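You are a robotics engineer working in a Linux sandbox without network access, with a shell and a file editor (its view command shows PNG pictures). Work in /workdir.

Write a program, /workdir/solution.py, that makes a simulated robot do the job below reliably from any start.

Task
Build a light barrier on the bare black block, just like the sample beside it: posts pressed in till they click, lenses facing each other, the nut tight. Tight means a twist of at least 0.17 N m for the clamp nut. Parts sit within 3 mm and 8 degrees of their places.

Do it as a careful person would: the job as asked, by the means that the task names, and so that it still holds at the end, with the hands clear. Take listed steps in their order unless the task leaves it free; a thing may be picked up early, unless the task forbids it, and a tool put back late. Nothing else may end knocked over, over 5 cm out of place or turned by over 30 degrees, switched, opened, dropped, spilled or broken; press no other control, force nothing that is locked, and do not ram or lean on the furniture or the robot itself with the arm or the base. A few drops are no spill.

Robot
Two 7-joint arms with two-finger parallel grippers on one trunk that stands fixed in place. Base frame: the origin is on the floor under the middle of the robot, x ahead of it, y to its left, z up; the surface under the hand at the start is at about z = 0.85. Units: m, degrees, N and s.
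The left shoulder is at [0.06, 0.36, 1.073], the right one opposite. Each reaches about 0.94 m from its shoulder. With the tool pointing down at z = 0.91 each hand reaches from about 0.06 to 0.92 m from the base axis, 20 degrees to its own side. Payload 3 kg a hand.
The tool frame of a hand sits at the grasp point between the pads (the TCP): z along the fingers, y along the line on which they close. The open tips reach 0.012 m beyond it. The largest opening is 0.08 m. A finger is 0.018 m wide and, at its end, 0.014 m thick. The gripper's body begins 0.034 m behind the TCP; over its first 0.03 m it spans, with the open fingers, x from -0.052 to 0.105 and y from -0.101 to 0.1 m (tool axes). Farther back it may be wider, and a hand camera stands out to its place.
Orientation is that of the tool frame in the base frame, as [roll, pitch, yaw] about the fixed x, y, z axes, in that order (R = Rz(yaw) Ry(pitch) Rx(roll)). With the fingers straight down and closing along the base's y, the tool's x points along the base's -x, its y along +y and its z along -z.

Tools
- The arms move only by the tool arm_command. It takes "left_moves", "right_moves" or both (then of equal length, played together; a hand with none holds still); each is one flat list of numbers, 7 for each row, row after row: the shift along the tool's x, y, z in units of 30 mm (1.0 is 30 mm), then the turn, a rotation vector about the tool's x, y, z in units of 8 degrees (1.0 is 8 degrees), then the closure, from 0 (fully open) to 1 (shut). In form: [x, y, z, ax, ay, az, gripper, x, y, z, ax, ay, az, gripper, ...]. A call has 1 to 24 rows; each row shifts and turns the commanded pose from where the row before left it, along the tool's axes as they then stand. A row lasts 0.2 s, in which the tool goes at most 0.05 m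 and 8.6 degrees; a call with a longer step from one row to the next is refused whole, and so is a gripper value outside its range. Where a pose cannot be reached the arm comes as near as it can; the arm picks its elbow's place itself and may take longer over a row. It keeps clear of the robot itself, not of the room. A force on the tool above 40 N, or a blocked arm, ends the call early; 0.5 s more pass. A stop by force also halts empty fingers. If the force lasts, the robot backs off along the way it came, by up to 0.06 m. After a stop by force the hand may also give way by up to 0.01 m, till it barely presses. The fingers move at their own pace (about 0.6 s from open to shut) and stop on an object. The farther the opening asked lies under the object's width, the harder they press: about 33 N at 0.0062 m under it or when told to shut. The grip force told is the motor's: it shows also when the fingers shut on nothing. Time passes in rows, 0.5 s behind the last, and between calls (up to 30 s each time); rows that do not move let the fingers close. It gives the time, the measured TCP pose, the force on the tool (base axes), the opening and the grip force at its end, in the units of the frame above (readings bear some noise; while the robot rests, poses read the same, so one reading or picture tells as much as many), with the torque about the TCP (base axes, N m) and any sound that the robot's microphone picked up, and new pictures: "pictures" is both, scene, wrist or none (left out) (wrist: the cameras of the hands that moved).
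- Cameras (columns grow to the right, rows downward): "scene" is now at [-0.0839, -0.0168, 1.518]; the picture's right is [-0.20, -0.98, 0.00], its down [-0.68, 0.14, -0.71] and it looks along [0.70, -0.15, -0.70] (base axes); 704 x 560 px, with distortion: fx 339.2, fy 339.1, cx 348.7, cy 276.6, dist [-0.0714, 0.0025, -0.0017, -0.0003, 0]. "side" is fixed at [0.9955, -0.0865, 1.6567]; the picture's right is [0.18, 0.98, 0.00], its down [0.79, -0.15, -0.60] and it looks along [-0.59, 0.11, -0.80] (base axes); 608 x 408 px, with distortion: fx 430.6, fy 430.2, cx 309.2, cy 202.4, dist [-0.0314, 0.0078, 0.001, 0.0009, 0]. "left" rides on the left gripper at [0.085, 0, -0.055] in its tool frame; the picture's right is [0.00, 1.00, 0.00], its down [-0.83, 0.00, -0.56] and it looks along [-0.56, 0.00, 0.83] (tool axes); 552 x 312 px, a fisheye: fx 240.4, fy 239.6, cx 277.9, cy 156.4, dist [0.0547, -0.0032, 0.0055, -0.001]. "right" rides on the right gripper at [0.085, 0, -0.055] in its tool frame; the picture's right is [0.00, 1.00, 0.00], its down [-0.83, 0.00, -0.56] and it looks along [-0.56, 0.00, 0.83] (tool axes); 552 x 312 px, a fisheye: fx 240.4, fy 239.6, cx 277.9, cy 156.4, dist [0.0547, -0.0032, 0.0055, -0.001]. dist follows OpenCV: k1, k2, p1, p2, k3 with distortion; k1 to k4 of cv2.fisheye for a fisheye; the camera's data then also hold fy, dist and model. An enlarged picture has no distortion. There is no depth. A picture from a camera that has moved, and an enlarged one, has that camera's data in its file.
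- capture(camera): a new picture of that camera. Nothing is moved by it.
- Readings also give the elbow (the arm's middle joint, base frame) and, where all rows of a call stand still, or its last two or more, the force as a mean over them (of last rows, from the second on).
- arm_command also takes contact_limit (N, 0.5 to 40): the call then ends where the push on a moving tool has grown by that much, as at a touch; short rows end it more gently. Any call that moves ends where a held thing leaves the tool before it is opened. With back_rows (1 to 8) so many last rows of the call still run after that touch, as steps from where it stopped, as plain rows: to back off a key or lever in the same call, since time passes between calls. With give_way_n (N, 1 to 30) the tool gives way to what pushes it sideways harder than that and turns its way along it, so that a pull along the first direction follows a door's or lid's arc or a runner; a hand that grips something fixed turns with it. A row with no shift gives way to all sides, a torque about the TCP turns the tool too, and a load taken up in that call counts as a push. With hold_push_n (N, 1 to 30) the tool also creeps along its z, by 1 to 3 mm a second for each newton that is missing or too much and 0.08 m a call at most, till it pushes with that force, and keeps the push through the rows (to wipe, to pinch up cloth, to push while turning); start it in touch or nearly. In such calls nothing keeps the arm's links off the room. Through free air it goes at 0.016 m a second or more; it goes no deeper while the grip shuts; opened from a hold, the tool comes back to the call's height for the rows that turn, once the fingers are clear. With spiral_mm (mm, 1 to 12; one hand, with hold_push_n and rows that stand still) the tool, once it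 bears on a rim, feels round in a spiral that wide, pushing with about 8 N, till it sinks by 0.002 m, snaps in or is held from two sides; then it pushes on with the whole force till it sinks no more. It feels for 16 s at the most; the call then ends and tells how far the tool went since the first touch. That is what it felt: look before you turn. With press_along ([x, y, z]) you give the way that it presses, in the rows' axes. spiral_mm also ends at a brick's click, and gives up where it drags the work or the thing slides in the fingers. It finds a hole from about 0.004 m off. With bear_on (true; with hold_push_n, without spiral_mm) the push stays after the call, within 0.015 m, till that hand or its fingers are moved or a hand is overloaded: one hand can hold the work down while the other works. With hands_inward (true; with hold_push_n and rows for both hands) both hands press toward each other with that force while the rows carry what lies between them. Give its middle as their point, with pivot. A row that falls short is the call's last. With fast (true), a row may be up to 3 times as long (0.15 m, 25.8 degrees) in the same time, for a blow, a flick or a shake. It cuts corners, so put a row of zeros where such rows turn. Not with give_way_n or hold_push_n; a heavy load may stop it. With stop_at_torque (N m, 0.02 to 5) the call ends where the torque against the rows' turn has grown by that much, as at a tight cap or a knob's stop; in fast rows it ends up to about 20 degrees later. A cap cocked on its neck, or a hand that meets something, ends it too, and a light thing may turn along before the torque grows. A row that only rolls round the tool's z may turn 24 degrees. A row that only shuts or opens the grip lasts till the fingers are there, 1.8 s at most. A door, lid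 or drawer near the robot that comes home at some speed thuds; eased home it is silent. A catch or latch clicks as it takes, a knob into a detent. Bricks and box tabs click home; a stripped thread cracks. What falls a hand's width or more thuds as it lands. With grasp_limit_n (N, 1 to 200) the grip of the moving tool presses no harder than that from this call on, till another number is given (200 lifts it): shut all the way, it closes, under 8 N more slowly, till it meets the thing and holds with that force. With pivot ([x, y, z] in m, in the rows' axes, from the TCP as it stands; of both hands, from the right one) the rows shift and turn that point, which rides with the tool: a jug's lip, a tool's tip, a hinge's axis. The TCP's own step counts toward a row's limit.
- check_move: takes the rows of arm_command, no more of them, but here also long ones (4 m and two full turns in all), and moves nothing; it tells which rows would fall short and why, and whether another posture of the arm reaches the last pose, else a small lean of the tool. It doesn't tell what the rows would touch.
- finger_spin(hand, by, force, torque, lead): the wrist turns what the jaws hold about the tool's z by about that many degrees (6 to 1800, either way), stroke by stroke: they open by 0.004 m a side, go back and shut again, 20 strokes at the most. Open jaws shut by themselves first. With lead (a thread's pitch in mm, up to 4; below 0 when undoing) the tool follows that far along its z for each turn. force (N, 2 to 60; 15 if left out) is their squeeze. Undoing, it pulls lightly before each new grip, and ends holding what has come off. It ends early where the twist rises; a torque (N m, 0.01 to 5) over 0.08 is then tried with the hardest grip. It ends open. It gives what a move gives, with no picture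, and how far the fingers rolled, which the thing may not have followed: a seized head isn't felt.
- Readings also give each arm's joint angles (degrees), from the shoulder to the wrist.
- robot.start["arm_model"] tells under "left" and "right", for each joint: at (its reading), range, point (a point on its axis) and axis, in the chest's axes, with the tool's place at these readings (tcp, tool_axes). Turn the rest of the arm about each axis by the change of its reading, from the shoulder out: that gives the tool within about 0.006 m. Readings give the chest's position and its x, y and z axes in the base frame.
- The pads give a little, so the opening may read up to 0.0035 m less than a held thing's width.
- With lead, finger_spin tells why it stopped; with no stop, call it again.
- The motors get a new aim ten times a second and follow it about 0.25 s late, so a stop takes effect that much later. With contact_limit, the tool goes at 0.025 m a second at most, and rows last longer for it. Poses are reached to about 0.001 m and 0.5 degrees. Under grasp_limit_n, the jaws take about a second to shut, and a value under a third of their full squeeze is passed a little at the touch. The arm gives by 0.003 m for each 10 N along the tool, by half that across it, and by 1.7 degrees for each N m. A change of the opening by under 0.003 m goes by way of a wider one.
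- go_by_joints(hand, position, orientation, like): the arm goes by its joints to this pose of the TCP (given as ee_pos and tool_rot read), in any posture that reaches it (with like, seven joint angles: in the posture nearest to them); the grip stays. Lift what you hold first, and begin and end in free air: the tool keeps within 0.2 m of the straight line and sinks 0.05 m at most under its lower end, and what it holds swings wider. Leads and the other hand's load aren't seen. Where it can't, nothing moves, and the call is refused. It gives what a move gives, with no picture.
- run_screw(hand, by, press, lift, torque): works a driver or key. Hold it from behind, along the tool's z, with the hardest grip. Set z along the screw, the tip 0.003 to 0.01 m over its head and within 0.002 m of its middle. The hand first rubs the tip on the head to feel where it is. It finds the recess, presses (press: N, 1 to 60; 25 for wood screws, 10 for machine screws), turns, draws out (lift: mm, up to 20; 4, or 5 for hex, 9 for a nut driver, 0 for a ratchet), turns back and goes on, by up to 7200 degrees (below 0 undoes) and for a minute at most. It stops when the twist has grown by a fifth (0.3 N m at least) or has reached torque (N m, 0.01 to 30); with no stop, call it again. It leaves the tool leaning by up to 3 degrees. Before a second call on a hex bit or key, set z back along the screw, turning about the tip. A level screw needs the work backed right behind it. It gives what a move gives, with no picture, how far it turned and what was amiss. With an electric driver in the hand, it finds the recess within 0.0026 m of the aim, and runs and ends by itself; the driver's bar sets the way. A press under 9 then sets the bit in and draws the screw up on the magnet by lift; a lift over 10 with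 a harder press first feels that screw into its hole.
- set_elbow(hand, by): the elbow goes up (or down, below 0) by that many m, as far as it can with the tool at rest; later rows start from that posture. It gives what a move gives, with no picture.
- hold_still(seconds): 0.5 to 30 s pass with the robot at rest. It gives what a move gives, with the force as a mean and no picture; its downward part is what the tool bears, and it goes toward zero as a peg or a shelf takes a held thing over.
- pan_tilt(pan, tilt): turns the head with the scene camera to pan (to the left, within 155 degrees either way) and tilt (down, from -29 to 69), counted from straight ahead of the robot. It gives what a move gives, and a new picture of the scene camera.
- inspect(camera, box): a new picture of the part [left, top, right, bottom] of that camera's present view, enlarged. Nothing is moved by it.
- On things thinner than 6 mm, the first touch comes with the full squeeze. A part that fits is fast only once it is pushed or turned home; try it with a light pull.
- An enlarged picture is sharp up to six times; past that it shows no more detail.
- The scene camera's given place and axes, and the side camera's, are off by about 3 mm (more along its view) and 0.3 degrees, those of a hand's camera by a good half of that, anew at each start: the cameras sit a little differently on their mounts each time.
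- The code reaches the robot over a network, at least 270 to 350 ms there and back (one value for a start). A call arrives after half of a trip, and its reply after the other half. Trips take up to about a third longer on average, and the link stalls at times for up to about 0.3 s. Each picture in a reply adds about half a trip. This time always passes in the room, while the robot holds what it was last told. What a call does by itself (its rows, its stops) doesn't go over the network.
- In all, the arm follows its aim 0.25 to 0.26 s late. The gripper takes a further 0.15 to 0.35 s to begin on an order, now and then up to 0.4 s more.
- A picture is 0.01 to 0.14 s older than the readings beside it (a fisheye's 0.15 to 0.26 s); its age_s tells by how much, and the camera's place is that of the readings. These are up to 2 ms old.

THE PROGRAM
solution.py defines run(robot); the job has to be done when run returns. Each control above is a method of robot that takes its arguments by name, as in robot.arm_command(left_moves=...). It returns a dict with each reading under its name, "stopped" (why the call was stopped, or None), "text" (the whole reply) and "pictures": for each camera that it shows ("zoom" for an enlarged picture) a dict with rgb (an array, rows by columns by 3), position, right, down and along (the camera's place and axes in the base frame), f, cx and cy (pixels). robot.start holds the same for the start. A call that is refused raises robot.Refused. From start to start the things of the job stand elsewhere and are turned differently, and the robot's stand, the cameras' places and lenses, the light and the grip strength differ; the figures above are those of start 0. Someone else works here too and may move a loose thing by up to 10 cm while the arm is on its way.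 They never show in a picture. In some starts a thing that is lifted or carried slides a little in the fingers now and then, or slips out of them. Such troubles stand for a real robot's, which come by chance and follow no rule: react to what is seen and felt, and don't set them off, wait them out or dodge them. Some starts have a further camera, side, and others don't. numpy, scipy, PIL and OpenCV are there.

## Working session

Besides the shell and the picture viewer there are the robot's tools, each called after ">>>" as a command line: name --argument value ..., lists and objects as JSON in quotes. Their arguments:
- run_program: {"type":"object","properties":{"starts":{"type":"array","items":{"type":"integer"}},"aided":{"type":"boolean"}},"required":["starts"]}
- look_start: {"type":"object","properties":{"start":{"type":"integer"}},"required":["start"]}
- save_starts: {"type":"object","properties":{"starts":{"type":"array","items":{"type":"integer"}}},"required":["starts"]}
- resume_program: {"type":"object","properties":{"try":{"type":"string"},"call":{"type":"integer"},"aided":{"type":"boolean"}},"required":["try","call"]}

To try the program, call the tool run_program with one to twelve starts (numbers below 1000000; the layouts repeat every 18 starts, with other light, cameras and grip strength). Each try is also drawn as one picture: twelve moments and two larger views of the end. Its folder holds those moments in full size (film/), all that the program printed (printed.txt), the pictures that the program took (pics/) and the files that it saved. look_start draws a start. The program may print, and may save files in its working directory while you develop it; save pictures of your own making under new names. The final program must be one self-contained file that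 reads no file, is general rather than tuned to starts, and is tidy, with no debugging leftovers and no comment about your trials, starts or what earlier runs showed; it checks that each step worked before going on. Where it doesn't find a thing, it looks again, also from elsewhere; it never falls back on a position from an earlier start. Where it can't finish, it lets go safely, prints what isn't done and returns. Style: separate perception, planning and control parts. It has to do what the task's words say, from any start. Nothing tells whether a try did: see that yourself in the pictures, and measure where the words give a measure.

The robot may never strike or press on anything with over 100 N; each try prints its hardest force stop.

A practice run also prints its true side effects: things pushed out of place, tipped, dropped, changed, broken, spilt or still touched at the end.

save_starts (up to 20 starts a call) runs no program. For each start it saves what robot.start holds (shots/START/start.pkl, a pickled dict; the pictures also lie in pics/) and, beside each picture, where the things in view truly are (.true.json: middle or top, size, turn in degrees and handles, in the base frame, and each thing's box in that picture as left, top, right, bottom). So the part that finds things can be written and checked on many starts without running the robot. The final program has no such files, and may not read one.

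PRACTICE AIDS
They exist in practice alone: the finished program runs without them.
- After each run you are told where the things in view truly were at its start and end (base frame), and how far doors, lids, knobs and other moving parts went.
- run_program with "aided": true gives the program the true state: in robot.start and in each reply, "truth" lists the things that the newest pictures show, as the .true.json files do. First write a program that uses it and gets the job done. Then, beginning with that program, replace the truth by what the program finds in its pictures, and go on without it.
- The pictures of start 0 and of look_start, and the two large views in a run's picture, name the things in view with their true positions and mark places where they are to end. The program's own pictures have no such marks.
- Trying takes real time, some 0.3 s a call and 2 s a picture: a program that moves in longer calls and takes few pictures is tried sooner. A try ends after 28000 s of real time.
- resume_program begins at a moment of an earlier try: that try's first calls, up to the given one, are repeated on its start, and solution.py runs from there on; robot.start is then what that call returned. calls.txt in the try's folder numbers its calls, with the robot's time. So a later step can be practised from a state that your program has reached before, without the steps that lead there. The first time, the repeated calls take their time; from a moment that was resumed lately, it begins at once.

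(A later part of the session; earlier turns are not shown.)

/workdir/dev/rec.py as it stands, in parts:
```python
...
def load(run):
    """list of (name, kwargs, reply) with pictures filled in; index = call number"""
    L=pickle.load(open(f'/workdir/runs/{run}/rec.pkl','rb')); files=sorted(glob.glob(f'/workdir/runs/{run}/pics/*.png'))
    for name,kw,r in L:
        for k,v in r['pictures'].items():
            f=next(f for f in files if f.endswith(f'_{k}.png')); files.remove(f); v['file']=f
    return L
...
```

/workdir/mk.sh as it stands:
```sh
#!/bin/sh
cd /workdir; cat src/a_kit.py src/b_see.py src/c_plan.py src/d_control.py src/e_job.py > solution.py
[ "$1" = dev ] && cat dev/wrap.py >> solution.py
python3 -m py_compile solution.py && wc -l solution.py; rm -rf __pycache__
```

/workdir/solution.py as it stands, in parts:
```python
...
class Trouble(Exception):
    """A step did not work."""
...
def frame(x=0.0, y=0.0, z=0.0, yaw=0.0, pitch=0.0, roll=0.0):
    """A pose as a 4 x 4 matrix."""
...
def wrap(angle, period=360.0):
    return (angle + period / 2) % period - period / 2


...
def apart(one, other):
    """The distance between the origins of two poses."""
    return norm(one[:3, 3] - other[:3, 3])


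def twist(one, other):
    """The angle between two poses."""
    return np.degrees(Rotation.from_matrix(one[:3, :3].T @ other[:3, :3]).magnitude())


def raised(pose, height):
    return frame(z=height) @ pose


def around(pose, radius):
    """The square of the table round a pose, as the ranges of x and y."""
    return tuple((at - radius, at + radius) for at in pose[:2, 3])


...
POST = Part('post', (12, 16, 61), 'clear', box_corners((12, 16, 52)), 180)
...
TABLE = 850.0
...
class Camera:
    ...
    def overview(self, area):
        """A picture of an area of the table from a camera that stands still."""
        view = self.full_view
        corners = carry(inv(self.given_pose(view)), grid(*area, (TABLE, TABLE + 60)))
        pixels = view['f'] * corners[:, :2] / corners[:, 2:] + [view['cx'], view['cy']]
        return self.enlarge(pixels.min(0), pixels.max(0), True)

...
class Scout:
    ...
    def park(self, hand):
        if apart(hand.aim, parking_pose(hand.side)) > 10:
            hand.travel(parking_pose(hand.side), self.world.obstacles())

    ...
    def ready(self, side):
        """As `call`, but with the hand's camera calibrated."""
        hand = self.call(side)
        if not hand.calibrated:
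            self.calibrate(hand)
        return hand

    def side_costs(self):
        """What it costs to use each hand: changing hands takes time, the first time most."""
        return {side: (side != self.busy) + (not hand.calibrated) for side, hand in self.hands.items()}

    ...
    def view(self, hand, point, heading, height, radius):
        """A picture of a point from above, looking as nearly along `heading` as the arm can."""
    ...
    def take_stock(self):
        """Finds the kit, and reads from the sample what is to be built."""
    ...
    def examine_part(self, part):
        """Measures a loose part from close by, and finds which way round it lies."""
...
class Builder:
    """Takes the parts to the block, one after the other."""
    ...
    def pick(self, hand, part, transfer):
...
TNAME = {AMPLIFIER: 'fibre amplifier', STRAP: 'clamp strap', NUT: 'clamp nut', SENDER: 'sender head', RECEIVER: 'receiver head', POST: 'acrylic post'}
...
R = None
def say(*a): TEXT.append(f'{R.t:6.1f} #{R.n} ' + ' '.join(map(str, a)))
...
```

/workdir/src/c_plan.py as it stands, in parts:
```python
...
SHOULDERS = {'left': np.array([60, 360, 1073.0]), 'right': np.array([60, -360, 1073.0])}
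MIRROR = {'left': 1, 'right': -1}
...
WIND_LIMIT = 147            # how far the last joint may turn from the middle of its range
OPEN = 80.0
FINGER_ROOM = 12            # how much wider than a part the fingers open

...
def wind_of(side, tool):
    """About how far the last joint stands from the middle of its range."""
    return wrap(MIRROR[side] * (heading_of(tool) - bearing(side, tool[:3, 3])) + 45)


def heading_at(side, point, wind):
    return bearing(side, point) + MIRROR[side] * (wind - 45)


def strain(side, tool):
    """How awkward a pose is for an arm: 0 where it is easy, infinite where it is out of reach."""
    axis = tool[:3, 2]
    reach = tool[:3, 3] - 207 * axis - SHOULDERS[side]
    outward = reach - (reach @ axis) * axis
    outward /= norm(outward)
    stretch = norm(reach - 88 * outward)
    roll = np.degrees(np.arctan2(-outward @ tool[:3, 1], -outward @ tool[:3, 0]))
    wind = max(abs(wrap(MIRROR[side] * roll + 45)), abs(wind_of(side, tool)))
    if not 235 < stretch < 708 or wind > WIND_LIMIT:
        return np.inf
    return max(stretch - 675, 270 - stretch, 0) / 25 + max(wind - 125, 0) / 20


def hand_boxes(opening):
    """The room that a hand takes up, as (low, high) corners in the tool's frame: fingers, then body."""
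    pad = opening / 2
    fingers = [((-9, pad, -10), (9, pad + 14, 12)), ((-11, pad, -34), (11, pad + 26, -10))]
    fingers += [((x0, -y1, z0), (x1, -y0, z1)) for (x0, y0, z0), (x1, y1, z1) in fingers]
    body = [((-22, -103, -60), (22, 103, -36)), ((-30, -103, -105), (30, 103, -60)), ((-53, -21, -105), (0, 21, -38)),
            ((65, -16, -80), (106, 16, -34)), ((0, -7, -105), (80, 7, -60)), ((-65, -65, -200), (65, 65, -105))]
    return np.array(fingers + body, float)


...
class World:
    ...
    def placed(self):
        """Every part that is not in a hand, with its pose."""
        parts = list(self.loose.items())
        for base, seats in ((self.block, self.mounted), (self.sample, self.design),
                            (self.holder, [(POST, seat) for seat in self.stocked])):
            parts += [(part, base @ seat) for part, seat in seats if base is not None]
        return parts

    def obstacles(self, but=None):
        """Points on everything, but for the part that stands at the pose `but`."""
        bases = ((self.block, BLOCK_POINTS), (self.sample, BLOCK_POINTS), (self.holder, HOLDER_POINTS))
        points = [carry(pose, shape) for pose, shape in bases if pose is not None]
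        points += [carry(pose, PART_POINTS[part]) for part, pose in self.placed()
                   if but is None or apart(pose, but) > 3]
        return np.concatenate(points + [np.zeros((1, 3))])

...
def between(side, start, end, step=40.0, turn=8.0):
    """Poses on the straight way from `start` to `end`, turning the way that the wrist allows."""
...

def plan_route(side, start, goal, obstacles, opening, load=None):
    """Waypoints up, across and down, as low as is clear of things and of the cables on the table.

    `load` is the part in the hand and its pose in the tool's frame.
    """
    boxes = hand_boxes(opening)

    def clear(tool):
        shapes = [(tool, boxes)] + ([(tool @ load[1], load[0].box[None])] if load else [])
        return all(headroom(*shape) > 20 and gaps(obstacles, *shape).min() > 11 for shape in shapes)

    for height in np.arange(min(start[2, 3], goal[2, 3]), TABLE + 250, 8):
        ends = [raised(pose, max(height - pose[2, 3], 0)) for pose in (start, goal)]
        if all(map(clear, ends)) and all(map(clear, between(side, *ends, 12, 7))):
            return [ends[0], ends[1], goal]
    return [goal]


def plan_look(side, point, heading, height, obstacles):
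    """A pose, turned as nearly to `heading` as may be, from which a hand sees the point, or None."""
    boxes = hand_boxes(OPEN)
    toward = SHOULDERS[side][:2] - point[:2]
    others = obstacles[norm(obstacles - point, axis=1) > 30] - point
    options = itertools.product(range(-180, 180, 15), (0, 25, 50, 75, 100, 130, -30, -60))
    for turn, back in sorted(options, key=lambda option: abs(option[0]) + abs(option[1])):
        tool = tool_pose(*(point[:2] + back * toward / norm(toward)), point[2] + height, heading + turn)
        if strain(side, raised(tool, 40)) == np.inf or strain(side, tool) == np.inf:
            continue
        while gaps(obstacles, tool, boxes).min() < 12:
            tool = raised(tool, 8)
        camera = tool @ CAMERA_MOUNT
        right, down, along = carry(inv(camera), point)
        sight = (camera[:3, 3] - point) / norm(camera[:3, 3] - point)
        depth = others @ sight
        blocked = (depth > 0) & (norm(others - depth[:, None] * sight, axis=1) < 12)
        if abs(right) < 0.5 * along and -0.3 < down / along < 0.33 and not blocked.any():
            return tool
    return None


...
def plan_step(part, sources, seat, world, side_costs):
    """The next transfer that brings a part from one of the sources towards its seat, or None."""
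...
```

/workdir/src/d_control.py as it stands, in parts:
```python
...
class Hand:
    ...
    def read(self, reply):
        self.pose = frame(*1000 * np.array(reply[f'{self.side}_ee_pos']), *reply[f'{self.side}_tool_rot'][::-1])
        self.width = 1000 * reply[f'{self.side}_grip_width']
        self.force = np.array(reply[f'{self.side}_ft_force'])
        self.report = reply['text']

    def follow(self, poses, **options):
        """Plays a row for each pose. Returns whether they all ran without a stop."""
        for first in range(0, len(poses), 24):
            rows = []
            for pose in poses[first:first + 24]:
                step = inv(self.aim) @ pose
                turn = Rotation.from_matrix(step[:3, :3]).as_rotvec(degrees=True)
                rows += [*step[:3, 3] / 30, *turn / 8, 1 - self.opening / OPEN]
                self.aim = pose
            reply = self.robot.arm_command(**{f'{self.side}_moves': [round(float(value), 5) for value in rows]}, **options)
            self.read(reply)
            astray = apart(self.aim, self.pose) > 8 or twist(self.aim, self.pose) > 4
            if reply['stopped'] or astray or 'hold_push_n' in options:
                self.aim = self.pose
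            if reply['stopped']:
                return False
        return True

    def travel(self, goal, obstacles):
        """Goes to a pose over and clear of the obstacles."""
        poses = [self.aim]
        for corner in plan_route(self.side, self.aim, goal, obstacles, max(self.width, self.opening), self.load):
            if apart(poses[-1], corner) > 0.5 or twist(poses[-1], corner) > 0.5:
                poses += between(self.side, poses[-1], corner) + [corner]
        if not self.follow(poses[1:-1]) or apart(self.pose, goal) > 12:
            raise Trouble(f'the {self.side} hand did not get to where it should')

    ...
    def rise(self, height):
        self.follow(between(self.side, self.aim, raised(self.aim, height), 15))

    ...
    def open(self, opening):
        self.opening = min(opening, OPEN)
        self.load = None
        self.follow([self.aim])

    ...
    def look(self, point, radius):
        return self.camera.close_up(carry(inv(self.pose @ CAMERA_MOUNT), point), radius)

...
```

```bash
cd /workdir && python3 - <<'E'
s=open('src/c_plan.py').read()
old=s[s.index("def strain(side"):s.index("def hand_boxes")]
new='''def wrist_of(side, tool):
    """How far the wrist is from the shoulder, and how far the last joint is from the middle of its range."""
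    axis = tool[:3, 2]
    reach = tool[:3, 3] - 207 * axis - SHOULDERS[side]
    outward = reach - (reach @ axis) * axis
    outward /= norm(outward)
    roll = np.degrees(np.arctan2(-outward @ tool[:3, 1], -outward @ tool[:3, 0]))
    return norm(reach - 88 * outward), max(abs(wrap(MIRROR[side] * roll + 45)), abs(wind_of(side, tool)))


def strain(side, tool):
    """How awkward a pose is for an arm: 0 where it is easy, infinite where it is out of reach."""
    stretch, wind = wrist_of(side, tool)
    if not 235 < stretch < STRETCH_LIMIT or wind > WIND_LIMIT:
        return np.inf
    return max(stretch - 680, 270 - stretch, 0) / 25 + max(wind - 125, 0) / 20


'''
s=s.replace(old,new)
s=s.replace("OPEN = 80.0\n","STRETCH_LIMIT = 710         # how far the wrist may be from the shoulder\nOPEN = 80.0\n")
old=s[s.index("    for height in np.arange(min(start[2, 3]"):s.index("def plan_look")]
new='''    def overstretch(corners):
        return max(wrist_of(side, pose)[0] for pose in along(side, corners, 20, 8)) - STRETCH_LIMIT - 3

    inward = SHOULDERS[side][:2] - (start[:2, 3] + goal[:2, 3]) / 2
    for height in np.arange(min(start[2, 3], goal[2, 3]), TABLE + 260, 8):
        first, last = (raised(pose, max(height - pose[2, 3], 0)) for pose in (start, goal))
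        if clear(first) and clear(last):
            bends = [frame(*bend * inward / norm(inward)) for bend in (0, 30, 60, 100, 150)]
            ways = [[first, bend @ first, bend @ last, last] for bend in bends]
            corners = next((way for way in ways if overstretch(way) < 0), ways[-1])
            if all(map(clear, along(side, corners, 12, 7))):
                return [start, *corners, goal]
    return [start, goal]


'''
s=s.replace(old,new)
s=s.replace('''def plan_route(''','''def along(side, corners, step, turn):
    """Poses on the way through the corners. Each corner comes twice, so that the arm does not cut it."""
    poses = [corners[0]]
    for corner in corners[1:]:
        if apart(poses[-1], corner) > 0.5 or twist(poses[-1], corner) > 0.5:
            poses += between(side, poses[-1], corner, step, turn) + [corner]
    return poses


def plan_route(''')
open('src/c_plan.py','w').write(s)
s=open('src/d_control.py').read()
old=s[s.index("        poses = [self.aim]\n"):s.index("            raise Trouble(f'the {self.side} hand did not")]
new='''        corners = plan_route(self.side, self.aim, goal, obstacles, max(self.width, self.opening), self.load)
        poses = along(self.side, corners, 25 if self.load else 40, 8)
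        if not self.follow(poses[1:-1]) or apart(self.pose, goal) > 12:
'''
s=s.replace(old,new)
s=s.replace('''            if reply['stopped']:
                return False''','''            if reply['stopped'] or astray:
                return False''')
open('src/d_control.py','w').write(s)
E
cat > dev/ex7.py <<'E'


def _run(robot):
    b = Builder(robot); w = b.world; sc = b.scout
    rng = np.random.default_rng(int(abs(robot.start['left_ee_pos'][0]) * 1e4))
    sc.take_stock()
    for part, seat in [w.design[i] for i in (3, 4, 5, 6, 0, 2)]:
        try:
            if part is POST: sources = [w.holder @ s for s in w.stocked]
            else: sources = [sc.examine_part(part)]
            t = plan_step(part, sources, w.block @ seat, w, sc.side_costs())
            if t is None: continue
            h = sc.ready(t.side); b.pick(h, part, t)
            goal = raised(t.target, 27) @ inv(h.load[1])
            poses = along(h.side, plan_route(h.side, h.aim, goal, w.obstacles(), h.width, h.load), 25, 8)[1:-1]
            k = max(int(rng.uniform(0.35, 0.8) * len(poses)), 1); cut = poses[:k + 4]
            h.follow(cut[:max(k - 6, 0)]); rows = []
            for i, pose in enumerate(cut[max(k - 6, 0):]):
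                step = inv(h.aim) @ pose; h.aim = pose
                rows += [*step[:3, 3] / 30, *Rotation.from_matrix(step[:3, :3]).as_rotvec(degrees=True) / 8, 1 if i < min(k, 6) else 1 - (h.width + 12) / 80]
            h.read(robot.arm_command(**{h.side + '_moves': [float(v) for v in rows]})); h.load = None; h.opening = 60
            h.rise(40); h.look(h.pose[:3, 3] * [1, 1, 0] + [0, 0, TABLE], 300)
            ts = [x for x in R.truth if x['name'] == TNAME[part]]
            known = [(P @ frame(z=30))[:3, 3] for q, P in w.placed() if q is POST] + DROPPED
            if part is POST: ts = [x for x in ts if min(norm(np.array(x['centre']) * 1e3 - p) for p in known) > 8]
            if not ts: say('LOST', part.name); continue
            c = np.array(ts[0]['centre']) * 1e3
            if part is POST: DROPPED.append(c)
            say('FELL', part.name, ts[0]['centre'], ts[0]['yaw'], ts[0].get('tilt'), 'from', cut[k - 1][:3, 3])
            for wind, height in ((-60, 130), (30, 85), (110, 85)):
                try:
                    sc.view(h, c + [*rng.uniform(-15, 15, 2), 0], heading_at(h.side, c, wind), height, 100 if height > 100 else 60)
                    say('VIEW', part.name, h.side, list(c))
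                except Trouble: pass
            CAL[h.side] = (h.camera.shift, h.camera.correction, np.median(h.camera.whites, 0))
        except Trouble as e:
            for h in b.hands.values():
                if h.pose[2, 3] < TABLE + 120: h.open(h.width + 12); h.rise(40)
    for h in b.hands.values(): sc.park(h)
    sc.scene.overview(around(w.block, 170)); say('SCENE')
    pickle.dump((CAL, w.block, w.sample, w.holder), open('cal.pkl', 'wb'))
CAL, DROPPED = {}, []
E
./mk.sh dev; cat dev/ex7.py >> solution.py
```

```text
1635 solution.py
```

>>> run_program --starts '[9,11,12,13,14,17]' --aided true

```text
start 9: the program ran to its end; ended at 242 s after 151 calls; force stops 0; side effects: none; picture: runs/017_start9/film.png
truly, at the start (base frame, m): barrier block middle [0.664, 0.133, 0.884], turned -45.0 degrees; sender head middle [0.629, 0.003, 0.86], turned -44.0 degrees; receiver head middle [0.509, 0.102, 0.86], turned -103.0 degrees; fibre amplifier middle [0.513, 0.176, 0.859], turned -70.0 degrees; clamp strap middle [0.723, -0.05, 0.854], turned -39.0 degrees; acrylic post middle [0.738, 0.03, 0.888], turned -13.0 degrees; acrylic post middle [0.785, 0.019, 0.888], turned -13.0 degrees; clamp nut middle [0.574, 0.05, 0.857], turned -50.0 degrees; sample barrier middle [0.565, 0.281, 0.9], turned -35.0 degrees; controller power switch middle [0.805, 0.452, 0.973], turned to 18.0 degrees (shut -18.0, open 18.0); gate cable plug middle [0.759, 0.385, 0.878], turned -45.0 degrees; zero button middle [0.873, 0.379, 0.959], slid to -0.0 (shut 0.0, open 0.003); seat cable plug middle [0.807, 0.337, 0.878], turned -45.0 degrees; holder cable plug middle [0.854, 0.289, 0.878], turned -45.0 degrees; bulb test button middle [0.919,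 0.333, 0.959], slid to -0.0 (shut 0.0, open 0.003); post holder middle [0.761, 0.024, 0.86], turned -13.0 degrees
truly, at the end (base frame, m): barrier block middle [0.664, 0.133, 0.884], turned -45.0 degrees; sender head middle [0.667, 0.055, 0.86], turned -17.0 degrees; receiver head middle [0.529, 0.065, 0.86], turned 64.0 degrees; fibre amplifier middle [0.545, 0.167, 0.859], turned -63.0 degrees; clamp strap middle [0.723, -0.05, 0.854], turned -39.0 degrees; acrylic post middle [0.76, 0.061, 0.858], turned -108.0 degrees; acrylic post middle [0.777, 0.092, 0.858], turned -56.0 degrees; clamp nut middle [0.645, 0.072, 0.857], turned -66.0 degrees; sample barrier middle [0.565, 0.281, 0.9], turned -35.0 degrees
truly, parts that move: controller power switch turns from -18 (shut) to 18 (open) degrees: 18 at the start, 18 to 18 on the way, 18 at the end; zero button slides from 0 (shut) to 3 (open) mm: -0 at the start, -0 to -0 on the way, -0 at the end; bulb test button slides from 0 (shut) to 3 (open) mm: -0 at the start, -0 to -0 on the way, -0 at the end
t 240.8 calls 151

start 11: the program ran to its end; ended at 244 s after 153 calls; force stops 0; side effects: none; picture: runs/017_start11/film.png
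truly, at the start (base frame, m): barrier block middle [0.534, 0.114, 0.884], turned 139.0 degrees; sender head middle [0.601, 0.025, 0.86], turned 69.0 degrees; receiver head middle [0.504, -0.159, 0.86], turned -92.0 degrees; fibre amplifier middle [0.385, 0.073, 0.859], turned 153.0 degrees; clamp strap middle [0.282, 0.067, 0.854], turned -24.0 degrees; acrylic post middle [0.622, -0.063, 0.888], turned -50.0 degrees; acrylic post middle [0.653, -0.1, 0.888], turned -50.0 degrees; clamp nut middle [0.526, -0.041, 0.857], turned -52.0 degrees; controller power switch middle [0.664, 0.381, 0.973], turned to 18.0 degrees (shut -18.0, open 18.0); zero button middle [0.732, 0.308, 0.959], slid to -0.0 (shut 0.0, open 0.003); bulb test button middle [0.778, 0.262, 0.959], slid to -0.0 (shut 0.0, open 0.003); gate cable plug middle [0.618, 0.314, 0.878], turned -45.0 degrees; seat cable plug middle [0.665, 0.266, 0.878], turned -45.0 degrees; holder cable plug middle [0.713, 0.218, 0.878], turned -45.0 degrees; sample barrier middle [0.42, 0.239, 0.9], turned -35.0 degrees; post holder middle [0.637, -0.081, 0.86], turned -50.0 degrees
truly, at the end (base frame, m): barrier block middle [0.534, 0.114, 0.884], turned 139.0 degrees; sender head middle [0.684, -0.034, 0.858], turned -48.0 degrees; receiver head middle [0.499, -0.028, 0.86], turned -68.0 degrees; fibre amplifier middle [0.43, 0.085, 0.859], turned 129.0 degrees; clamp strap middle [0.282, 0.067, 0.854], turned -24.0 degrees; acrylic post middle [0.578, -0.001, 0.88], turned -46.0 degrees; acrylic post middle [0.541, 0.068, 0.893], turned -163.0 degrees; clamp nut middle [0.517, 0.123, 0.885], turned 42.0 degrees; sample barrier middle [0.42, 0.239, 0.9], turned -35.0 degrees; controller power switch middle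 [0.664, 0.381, 0.973], turned to 18.0 degrees (shut -18.0, open 18.0); gate cable plug middle [0.618, 0.314, 0.878], turned -45.0 degrees; zero button middle [0.732, 0.308, 0.959], slid to -0.0 (shut 0.0, open 0.003); seat cable plug middle [0.665, 0.266, 0.878], turned -45.0 degrees
truly, parts that move: controller power switch turns from -18 (shut) to 18 (open) degrees: 18 at the start, 18 to 18 on the way, 18 at the end; zero button slides from 0 (shut) to 3 (open) mm: -0 at the start, -0 to -0 on the way, -0 at the end; bulb test button slides from 0 (shut) to 3 (open) mm: -0 at the start, -0 to -0 on the way, -0 at the end
t 242.9 calls 153

start 12: the program ran to its end; ended at 194 s after 119 calls; force stops 1, the hardest at 54 N; side effects: none; picture: runs/017_start12/film.png
truly, at the start (base frame, m): barrier block middle [0.56, 0.132, 0.884], turned -52.0 degrees; sender head middle [0.535, -0.03, 0.86], turned -67.0 degrees; receiver head middle [0.412, 0.201, 0.86], turned -161.0 degrees; fibre amplifier middle [0.429, 0.108, 0.859], turned -128.0 degrees; clamp strap middle [0.463, 0.038, 0.854], turned 148.0 degrees; acrylic post middle [0.608, -0.002, 0.888], turned -9.0 degrees; acrylic post middle [0.655, -0.009, 0.888], turned -9.0 degrees; clamp nut middle [0.496, 0.073, 0.857], turned 78.0 degrees; controller power switch middle [0.699, 0.417, 0.973], turned to 18.0 degrees (shut -18.0, open 18.0); zero button middle [0.767, 0.343, 0.959], slid to -0.0 (shut 0.0, open 0.003); post holder middle [0.631, -0.006, 0.86], turned -9.0 degrees; gate cable plug middle [0.653, 0.349, 0.878], turned -45.0 degrees; sample barrier middle [0.47, 0.264, 0.9], turned -46.0 degrees; seat cable plug middle [0.701, 0.301, 0.878], turned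 -45.0 degrees; bulb test button middle [0.813, 0.297, 0.959], slid to -0.0 (shut 0.0, open 0.003); holder cable plug middle [0.748, 0.253, 0.878], turned -45.0 degrees
truly, at the end (base frame, m): barrier block middle [0.56, 0.132, 0.884], turned -52.0 degrees; sender head middle [0.434, -0.026, 0.858], turned 59.0 degrees; receiver head middle [0.412, 0.201, 0.86], turned -161.0 degrees; fibre amplifier middle [0.461, 0.121, 0.859], turned -103.0 degrees; clamp strap middle [0.463, 0.038, 0.854], turned 148.0 degrees; acrylic post middle [0.653, 0.091, 0.858], turned -83.0 degrees; acrylic post middle [0.575, 0.145, 0.884], turned -22.0 degrees; clamp nut middle [0.496, 0.073, 0.857], turned 78.0 degrees; sample barrier middle [0.47, 0.264, 0.9], turned -46.0 degrees; controller power switch middle [0.699, 0.417, 0.973], turned to 18.0 degrees (shut -18.0, open 18.0); gate cable plug middle [0.653, 0.349, 0.878], turned -45.0 degrees
truly, parts that move: controller power switch turns from -18 (shut) to 18 (open) degrees: 18 at the start, 18 to 18 on the way, 18 at the end; zero button slides from 0 (shut) to 3 (open) mm: -0 at the start, -0 to -0 on the way, -0 at the end; bulb test button slides from 0 (shut) to 3 (open) mm: -0 at the start, -0 to -0 on the way, -0 at the end
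t 193.0 calls 119

start 13: the program ran to its end; ended at 241 s after 155 calls; force stops 0; side effects: none; picture: runs/017_start13/film.png
truly, at the start (base frame, m): barrier block middle [0.55, 0.09, 0.884], turned -31.0 degrees; sender head middle [0.433, 0.07, 0.86], turned 167.0 degrees; receiver head middle [0.506, -0.133, 0.86], turned 156.0 degrees; fibre amplifier middle [0.388, -0.028, 0.859], turned -119.0 degrees; clamp strap middle [0.312, 0.096, 0.854], turned 46.0 degrees; acrylic post middle [0.546, -0.062, 0.888], turned -68.0 degrees; acrylic post middle [0.563, -0.106, 0.888], turned -68.0 degrees; clamp nut middle [0.602, -0.014, 0.857], turned -116.0 degrees; controller power switch middle [0.664, 0.382, 0.973], turned to 18.0 degrees (shut -18.0, open 18.0); zero button middle [0.732, 0.308, 0.959], slid to -0.0 (shut 0.0, open 0.003); gate cable plug middle [0.618, 0.314, 0.878], turned -45.0 degrees; bulb test button middle [0.778, 0.262, 0.959], slid to -0.0 (shut 0.0, open 0.003); seat cable plug middle [0.665, 0.266, 0.878], turned -45.0 degrees; post holder middle [0.554, -0.084, 0.86], turned -68.0 degrees; holder cable plug middle [0.713, 0.218, 0.878], turned -45.0 degrees; sample barrier middle [0.384, 0.191, 0.9], turned -33.0 degrees
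truly, at the end (base frame, m): barrier block middle [0.55, 0.09, 0.884], turned -31.0 degrees; sender head middle [0.43, 0.036, 0.858], turned -164.0 degrees; receiver head middle [0.44, -0.004, 0.86], turned 76.0 degrees; fibre amplifier middle [0.472, 0.051, 0.859], turned -59.0 degrees; clamp strap middle [0.312, 0.096, 0.854], turned 46.0 degrees; acrylic post middle [0.548, 0.035, 0.88], turned -134.0 degrees; acrylic post middle [0.626, 0.013, 0.858], turned 6.0 degrees; clamp nut middle [0.601, -0.014, 0.857], turned -117.0 degrees; controller power switch middle [0.664, 0.382, 0.973], turned to 18.0 degrees (shut -18.0, open 18.0); sample barrier middle [0.384, 0.191, 0.9], turned -33.0 degrees; gate cable plug middle [0.618, 0.314, 0.878], turned -45.0 degrees; zero button middle [0.732, 0.308, 0.959], slid to -0.0 (shut 0.0, open 0.003); seat cable plug middle [0.665, 0.266, 0.878], turned -45.0 degrees
truly, parts that move: controller power switch turns from -18 (shut) to 18 (open) degrees: 18 at the start, 18 to 18 on the way, 18 at the end; zero button slides from 0 (shut) to 3 (open) mm: -0 at the start, -0 to -0 on the way, -0 at the end; bulb test button slides from 0 (shut) to 3 (open) mm: -0 at the start, -0 to -0 on the way, -0 at the end
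t 240.0 calls 155

start 14: the program ran to its end; ended at 129 s after 70 calls; force stops 0; side effects: none; picture: runs/017_start14/film.png
truly, at the start (base frame, m): barrier block middle [0.607, 0.11, 0.884], turned -51.0 degrees; sender head middle [0.504, 0.025, 0.86], turned -150.0 degrees; receiver head middle [0.398, 0.122, 0.86], turned -71.0 degrees; fibre amplifier middle [0.418, 0.06, 0.859], turned 169.0 degrees; clamp strap middle [0.589, -0.087, 0.854], turned 10.0 degrees; acrylic post middle [0.719, 0.035, 0.888], turned -69.0 degrees; acrylic post middle [0.737, -0.01, 0.888], turned -69.0 degrees; clamp nut middle [0.538, 0.07, 0.857], turned -62.0 degrees; sample barrier middle [0.475, 0.215, 0.9], turned -14.0 degrees; controller power switch middle [0.735, 0.382, 0.973], turned to 18.0 degrees (shut -18.0, open 18.0); gate cable plug middle [0.688, 0.314, 0.878], turned -45.0 degrees; seat cable plug middle [0.736, 0.266, 0.878], turned -45.0 degrees; zero button middle [0.802, 0.308, 0.959], slid to -0.0 (shut 0.0, open 0.003); holder cable plug middle [0.784, 0.218, 0.878], turned -45.0 degrees; bulb test button middle [0.848, 0.262, 0.959], slid to -0.0 (shut 0.0, open 0.003); post holder middle [0.728, 0.013, 0.86], turned -69.0 degrees
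truly, at the end (base frame, m): barrier block middle [0.607, 0.11, 0.884], turned -51.0 degrees; sender head middle [0.504, 0.025, 0.86], turned -150.0 degrees; receiver head middle [0.398, 0.122, 0.86], turned -71.0 degrees; fibre amplifier middle [0.418, 0.06, 0.859], turned 169.0 degrees; clamp strap middle [0.589, -0.087, 0.854], turned 10.0 degrees; acrylic post middle [0.719, 0.035, 0.888], turned -69.0 degrees; acrylic post middle [0.737, -0.01, 0.888], turned -69.0 degrees; clamp nut middle [0.538, 0.07, 0.857], turned -62.0 degrees; sample barrier middle [0.475, 0.215, 0.9], turned -14.0 degrees; controller power switch middle [0.735, 0.382, 0.973], turned to 18.0 degrees (shut -18.0, open 18.0); gate cable plug middle [0.688, 0.314, 0.878], turned -45.0 degrees
truly, parts that move: controller power switch turns from -18 (shut) to 18 (open) degrees: 18 at the start, 18 to 18 on the way, 18 at the end; zero button slides from 0 (shut) to 3 (open) mm: -0 at the start, -0 to -0 on the way, -0 at the end; bulb test button slides from 0 (shut) to 3 (open) mm: -0 at the start, -0 to -0 on the way, -0 at the end
t 128.4 calls 70

start 17: the program ran to its end; ended at 248 s after 141 calls; force stops 0; side effects: none; picture: runs/017_start17/film.png
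truly, at the start (base frame, m): barrier block middle [0.663, 0.084, 0.884], turned -39.0 degrees; sender head middle [0.57, 0.068, 0.86], turned -51.0 degrees; receiver head middle [0.707, -0.092, 0.86], turned 23.0 degrees; fibre amplifier middle [0.488, 0.062, 0.859], turned 21.0 degrees; clamp strap middle [0.6, -0.079, 0.854], turned 137.0 degrees; acrylic post middle [0.751, -0.057, 0.888], turned -44.0 degrees; acrylic post middle [0.786, -0.091, 0.888], turned -44.0 degrees; clamp nut middle [0.744, 0.011, 0.857], turned 91.0 degrees; controller power switch middle [0.805, 0.382, 0.973], turned to 18.0 degrees (shut -18.0, open 18.0); sample barrier middle [0.572, 0.213, 0.9], turned -41.0 degrees; zero button middle [0.873, 0.308, 0.959], slid to -0.0 (shut 0.0, open 0.003); gate cable plug middle [0.759, 0.314, 0.878], turned -45.0 degrees; post holder middle [0.768, -0.074, 0.86], turned -44.0 degrees; seat cable plug middle [0.807, 0.266, 0.878], turned -45.0 degrees; bulb test button middle [0.919, 0.262, 0.959], slid to -0.0 (shut 0.0, open 0.003); holder cable plug middle [0.854, 0.218, 0.878], turned -45.0 degrees
truly, at the end (base frame, m): barrier block middle [0.663, 0.084, 0.884], turned -39.0 degrees; sender head middle [0.558, 0.039, 0.86], turned -35.0 degrees; receiver head middle [0.595, -0.046, 0.86], turned -108.0 degrees; fibre amplifier middle [0.56, 0.082, 0.863], turned -37.0 degrees; clamp strap middle [0.599, -0.079, 0.854], turned 138.0 degrees; acrylic post middle [0.665, 0.11, 0.889], turned 141.0 degrees; acrylic post middle [0.722, 0.005, 0.856], turned 90.0 degrees; clamp nut middle [0.744, 0.011, 0.857], turned 91.0 degrees; sample barrier middle [0.572, 0.213, 0.9], turned -41.0 degrees
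truly, parts that move: controller power switch turns from -18 (shut) to 18 (open) degrees: 18 at the start, 18 to 18 on the way, 18 at the end; zero button slides from 0 (shut) to 3 (open) mm: -0 at the start, -0 to -0 on the way, -0 at the end; bulb test button slides from 0 (shut) to 3 (open) mm: -0 at the start, -0 to -0 on the way, -0 at the end
t 247.5 calls 141
```

```bash
cd /workdir; ls; cat mk.sh; wc -l src/*.py dev/*.py
```

```text
dev
mk.sh
pics
runs
shots
solution.py
src
start0
#!/bin/sh
cd /workdir; cat src/a_kit.py src/b_see.py src/c_plan.py src/d_control.py src/e_job.py > solution.py
[ "$1" = dev ] && cat dev/wrap.py >> solution.py
python3 -m py_compile solution.py && wc -l solution.py; rm -rf __pycache__
   140 src/a_kit.py
   524 src/b_see.py
   397 src/c_plan.py
    98 src/d_control.py
   394 src/e_job.py
    59 dev/base.py
    82 dev/base2.py
    14 dev/data.py
    19 dev/ev.py
    25 dev/ex1.py
    32 dev/ex2.py
    47 dev/ex3.py
    11 dev/ex4.py
    37 dev/ex5.py
    20 dev/ex6.py
    42 dev/ex7.py
    75 dev/meas.py
    12 dev/meas2.py
    41 dev/meas3.py
    30 dev/meas4.py
    14 dev/mont.py
    22 dev/rec.py
    14 dev/t2.py
    21 dev/t3.py
    11 dev/t4.py
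    12 dev/t5.py
    17 dev/t6.py
    19 dev/t_map.py
    46 dev/t_plan.py
    44 dev/t_see.py
    29 dev/tri.py
    82 dev/wrap.py
  2430 total
```

```bash
cd /workdir; cat src/a_kit.py
```

```text
"""Builds the light barrier on the bare block after the sample beside it.

The file has five parts: the drawing of the kit, perception, planning, control and the job.
Lengths are in mm and angles in degrees; only the calls to the robot use metres.
"""
import itertools
from dataclasses import dataclass, field

import cv2
import numpy as np
from numpy.linalg import inv, norm
from scipy.ndimage import map_coordinates
from scipy.spatial.transform import Rotation


class Trouble(Exception):
    """A step did not work."""


# ======================================================================================
# Geometry and the drawing of the kit
# ======================================================================================

def frame(x=0.0, y=0.0, z=0.0, yaw=0.0, pitch=0.0, roll=0.0):
    """A pose as a 4 x 4 matrix."""
    pose = np.eye(4)
    if yaw or pitch or roll:
        pose[:3, :3] = Rotation.from_euler('xyz', [roll, pitch, yaw], degrees=True).as_matrix()
    pose[:3, 3] = x, y, z
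    return pose


def carry(pose, points):
    """Points given in the frame `pose`, as seen from outside it."""
    return np.asarray(points, float) @ pose[:3, :3].T + pose[:3, 3]


def wrap(angle, period=360.0):
    return (angle + period / 2) % period - period / 2


def yaw_of(pose):
    return np.degrees(np.arctan2(pose[1, 0], pose[0, 0]))


def apart(one, other):
    """The distance between the origins of two poses."""
    return norm(one[:3, 3] - other[:3, 3])


def twist(one, other):
    """The angle between two poses."""
    return np.degrees(Rotation.from_matrix(one[:3, :3].T @ other[:3, :3]).magnitude())


def raised(pose, height):
    return frame(z=height) @ pose


def around(pose, radius):
    """The square of the table round a pose, as the ranges of x and y."""
    return tuple((at - radius, at + radius) for at in pose[:2, 3])


def grid(xs, ys, zs):
    return np.array(list(itertools.product(xs, ys, zs)), float)


def box_corners(size, bevel=(0.0, 0.0, 0.0)):
    """The corners of a bevelled box that stands on its origin."""
    signs = grid((-1, 1), (-1, 1), (-1, 1))
    half = np.array(size) / 2
    faces = [signs * (half - np.array(bevel) * (np.arange(3) != axis)) for axis in range(3)]
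    return np.concatenate(faces) + [0, 0, half[2]]


def ring(x, y, z, radius, count=24):
    angles = np.linspace(0, 2 * np.pi, count, endpoint=False)
    return np.stack([x + radius * np.cos(angles), y + radius * np.sin(angles), np.full(count, z)], 1)


@dataclass(frozen=True, eq=False)
class Part:
    """A loose part. Its origin is the middle of its underside."""
    name: str
    size: tuple
    colour: str
    corners: np.ndarray
    period: float           # its outline repeats after this turn
    nose: float = 0         # how far a lens or a gland stands out along x

    @property
    def box(self):
        length, width, height = self.size
        return np.array([(-length / 2 + min(self.nose, 0), -width / 2, 0),
                         (length / 2 + max(self.nose, 0), width / 2, height)])

    def middle(self, pose):
        return carry(pose, self.box.mean(0))

    def nearest_turn(self, pose, like):
        """Of the poses with the same outline, the one that is turned most nearly as `like`."""
        return pose @ frame(yaw=self.period * round((yaw_of(like) - yaw_of(pose)) / self.period))


HEAD_CORNERS = box_corners((16, 16, 20), (0.6, 0.6, 0.7))
AMPLIFIER = Part('amplifier', (40, 27, 18), 'yellow', box_corners((40, 27, 18), (1, 1, 1)), 180, -9)
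STRAP = Part('clamp strap', (63, 18, 9), 'green', box_corners((63, 18, 9), (1.5, 1.5, 0)), 180)
NUT = Part('clamp nut', (24, 24, 15), 'brass',
           np.concatenate([ring(0, 0, 1.2, 11.8), ring(0, 0, 14.7, 11.8)]), 15)
SENDER = Part('sender head', (16, 16, 20), 'red', HEAD_CORNERS, 90, 7)
RECEIVER = Part('receiver head', (16, 16, 20), 'blue', HEAD_CORNERS, 90, 7)
POST = Part('post', (12, 16, 61), 'clear', box_corners((12, 16, 52)), 180)
HEADS = (SENDER, RECEIVER)
LOOSE_PARTS = (AMPLIFIER, STRAP, NUT, SENDER, RECEIVER)

TABLE = 850.0
WORK_AREA = ((190, 960), (-370, 430))
BLOCK_SIZE = (130, 80, 28)
POCKET, STUD, PIN = (-20, -18), (17, -18), (43, -18)
SOCKETS = ((-40, 22), (40, 22))
STUD_TOP, PIN_TOP, COLLAR_TOP = 68, 57, 46
RIMS = ((*POCKET, 34, 45.9, 32.85), (*SOCKETS[0], 37, 18.5, 22.5), (*SOCKETS[1], 37, 18.5, 22.5))
HOLDER_SIZE, HOLDER_TOP = (90, 44, 8), 20
HOLDER_SEATS = (frame(-24, 0, 8), frame(24, 0, 8))
STRAP_HOLES = ((22.5, 0, 9), (-3.5, 0, 9))
AMPLIFIER_LAMP = (-15.5, 8.5, 18)
LENS_ROOT = (8, 0, 14)

# Where the parts belong, in the block's frame. A lens points along its head's x.
AMPLIFIER_SEAT = frame(*POCKET, 28)
STRAP_SEAT = frame(20.5, -18, COLLAR_TOP)
NUT_SEAT = frame(*STUD, 55)
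POST_SEATS = tuple(frame(*socket, 28) for socket in SOCKETS)
HEAD_SEATS = (frame(*SOCKETS[0], 80), frame(*SOCKETS[1], 80, yaw=180))
CLAMP = ((AMPLIFIER, AMPLIFIER_SEAT), (STRAP, STRAP_SEAT), (NUT, NUT_SEAT))

# How far above its seat each part begins to engage, and how far above it it comes to rest.
ENTRY = {AMPLIFIER: 6, STRAP: 22, NUT: 13, POST: 9, SENDER: 9, RECEIVER: 9}
THREAD_LENGTH = 6
```

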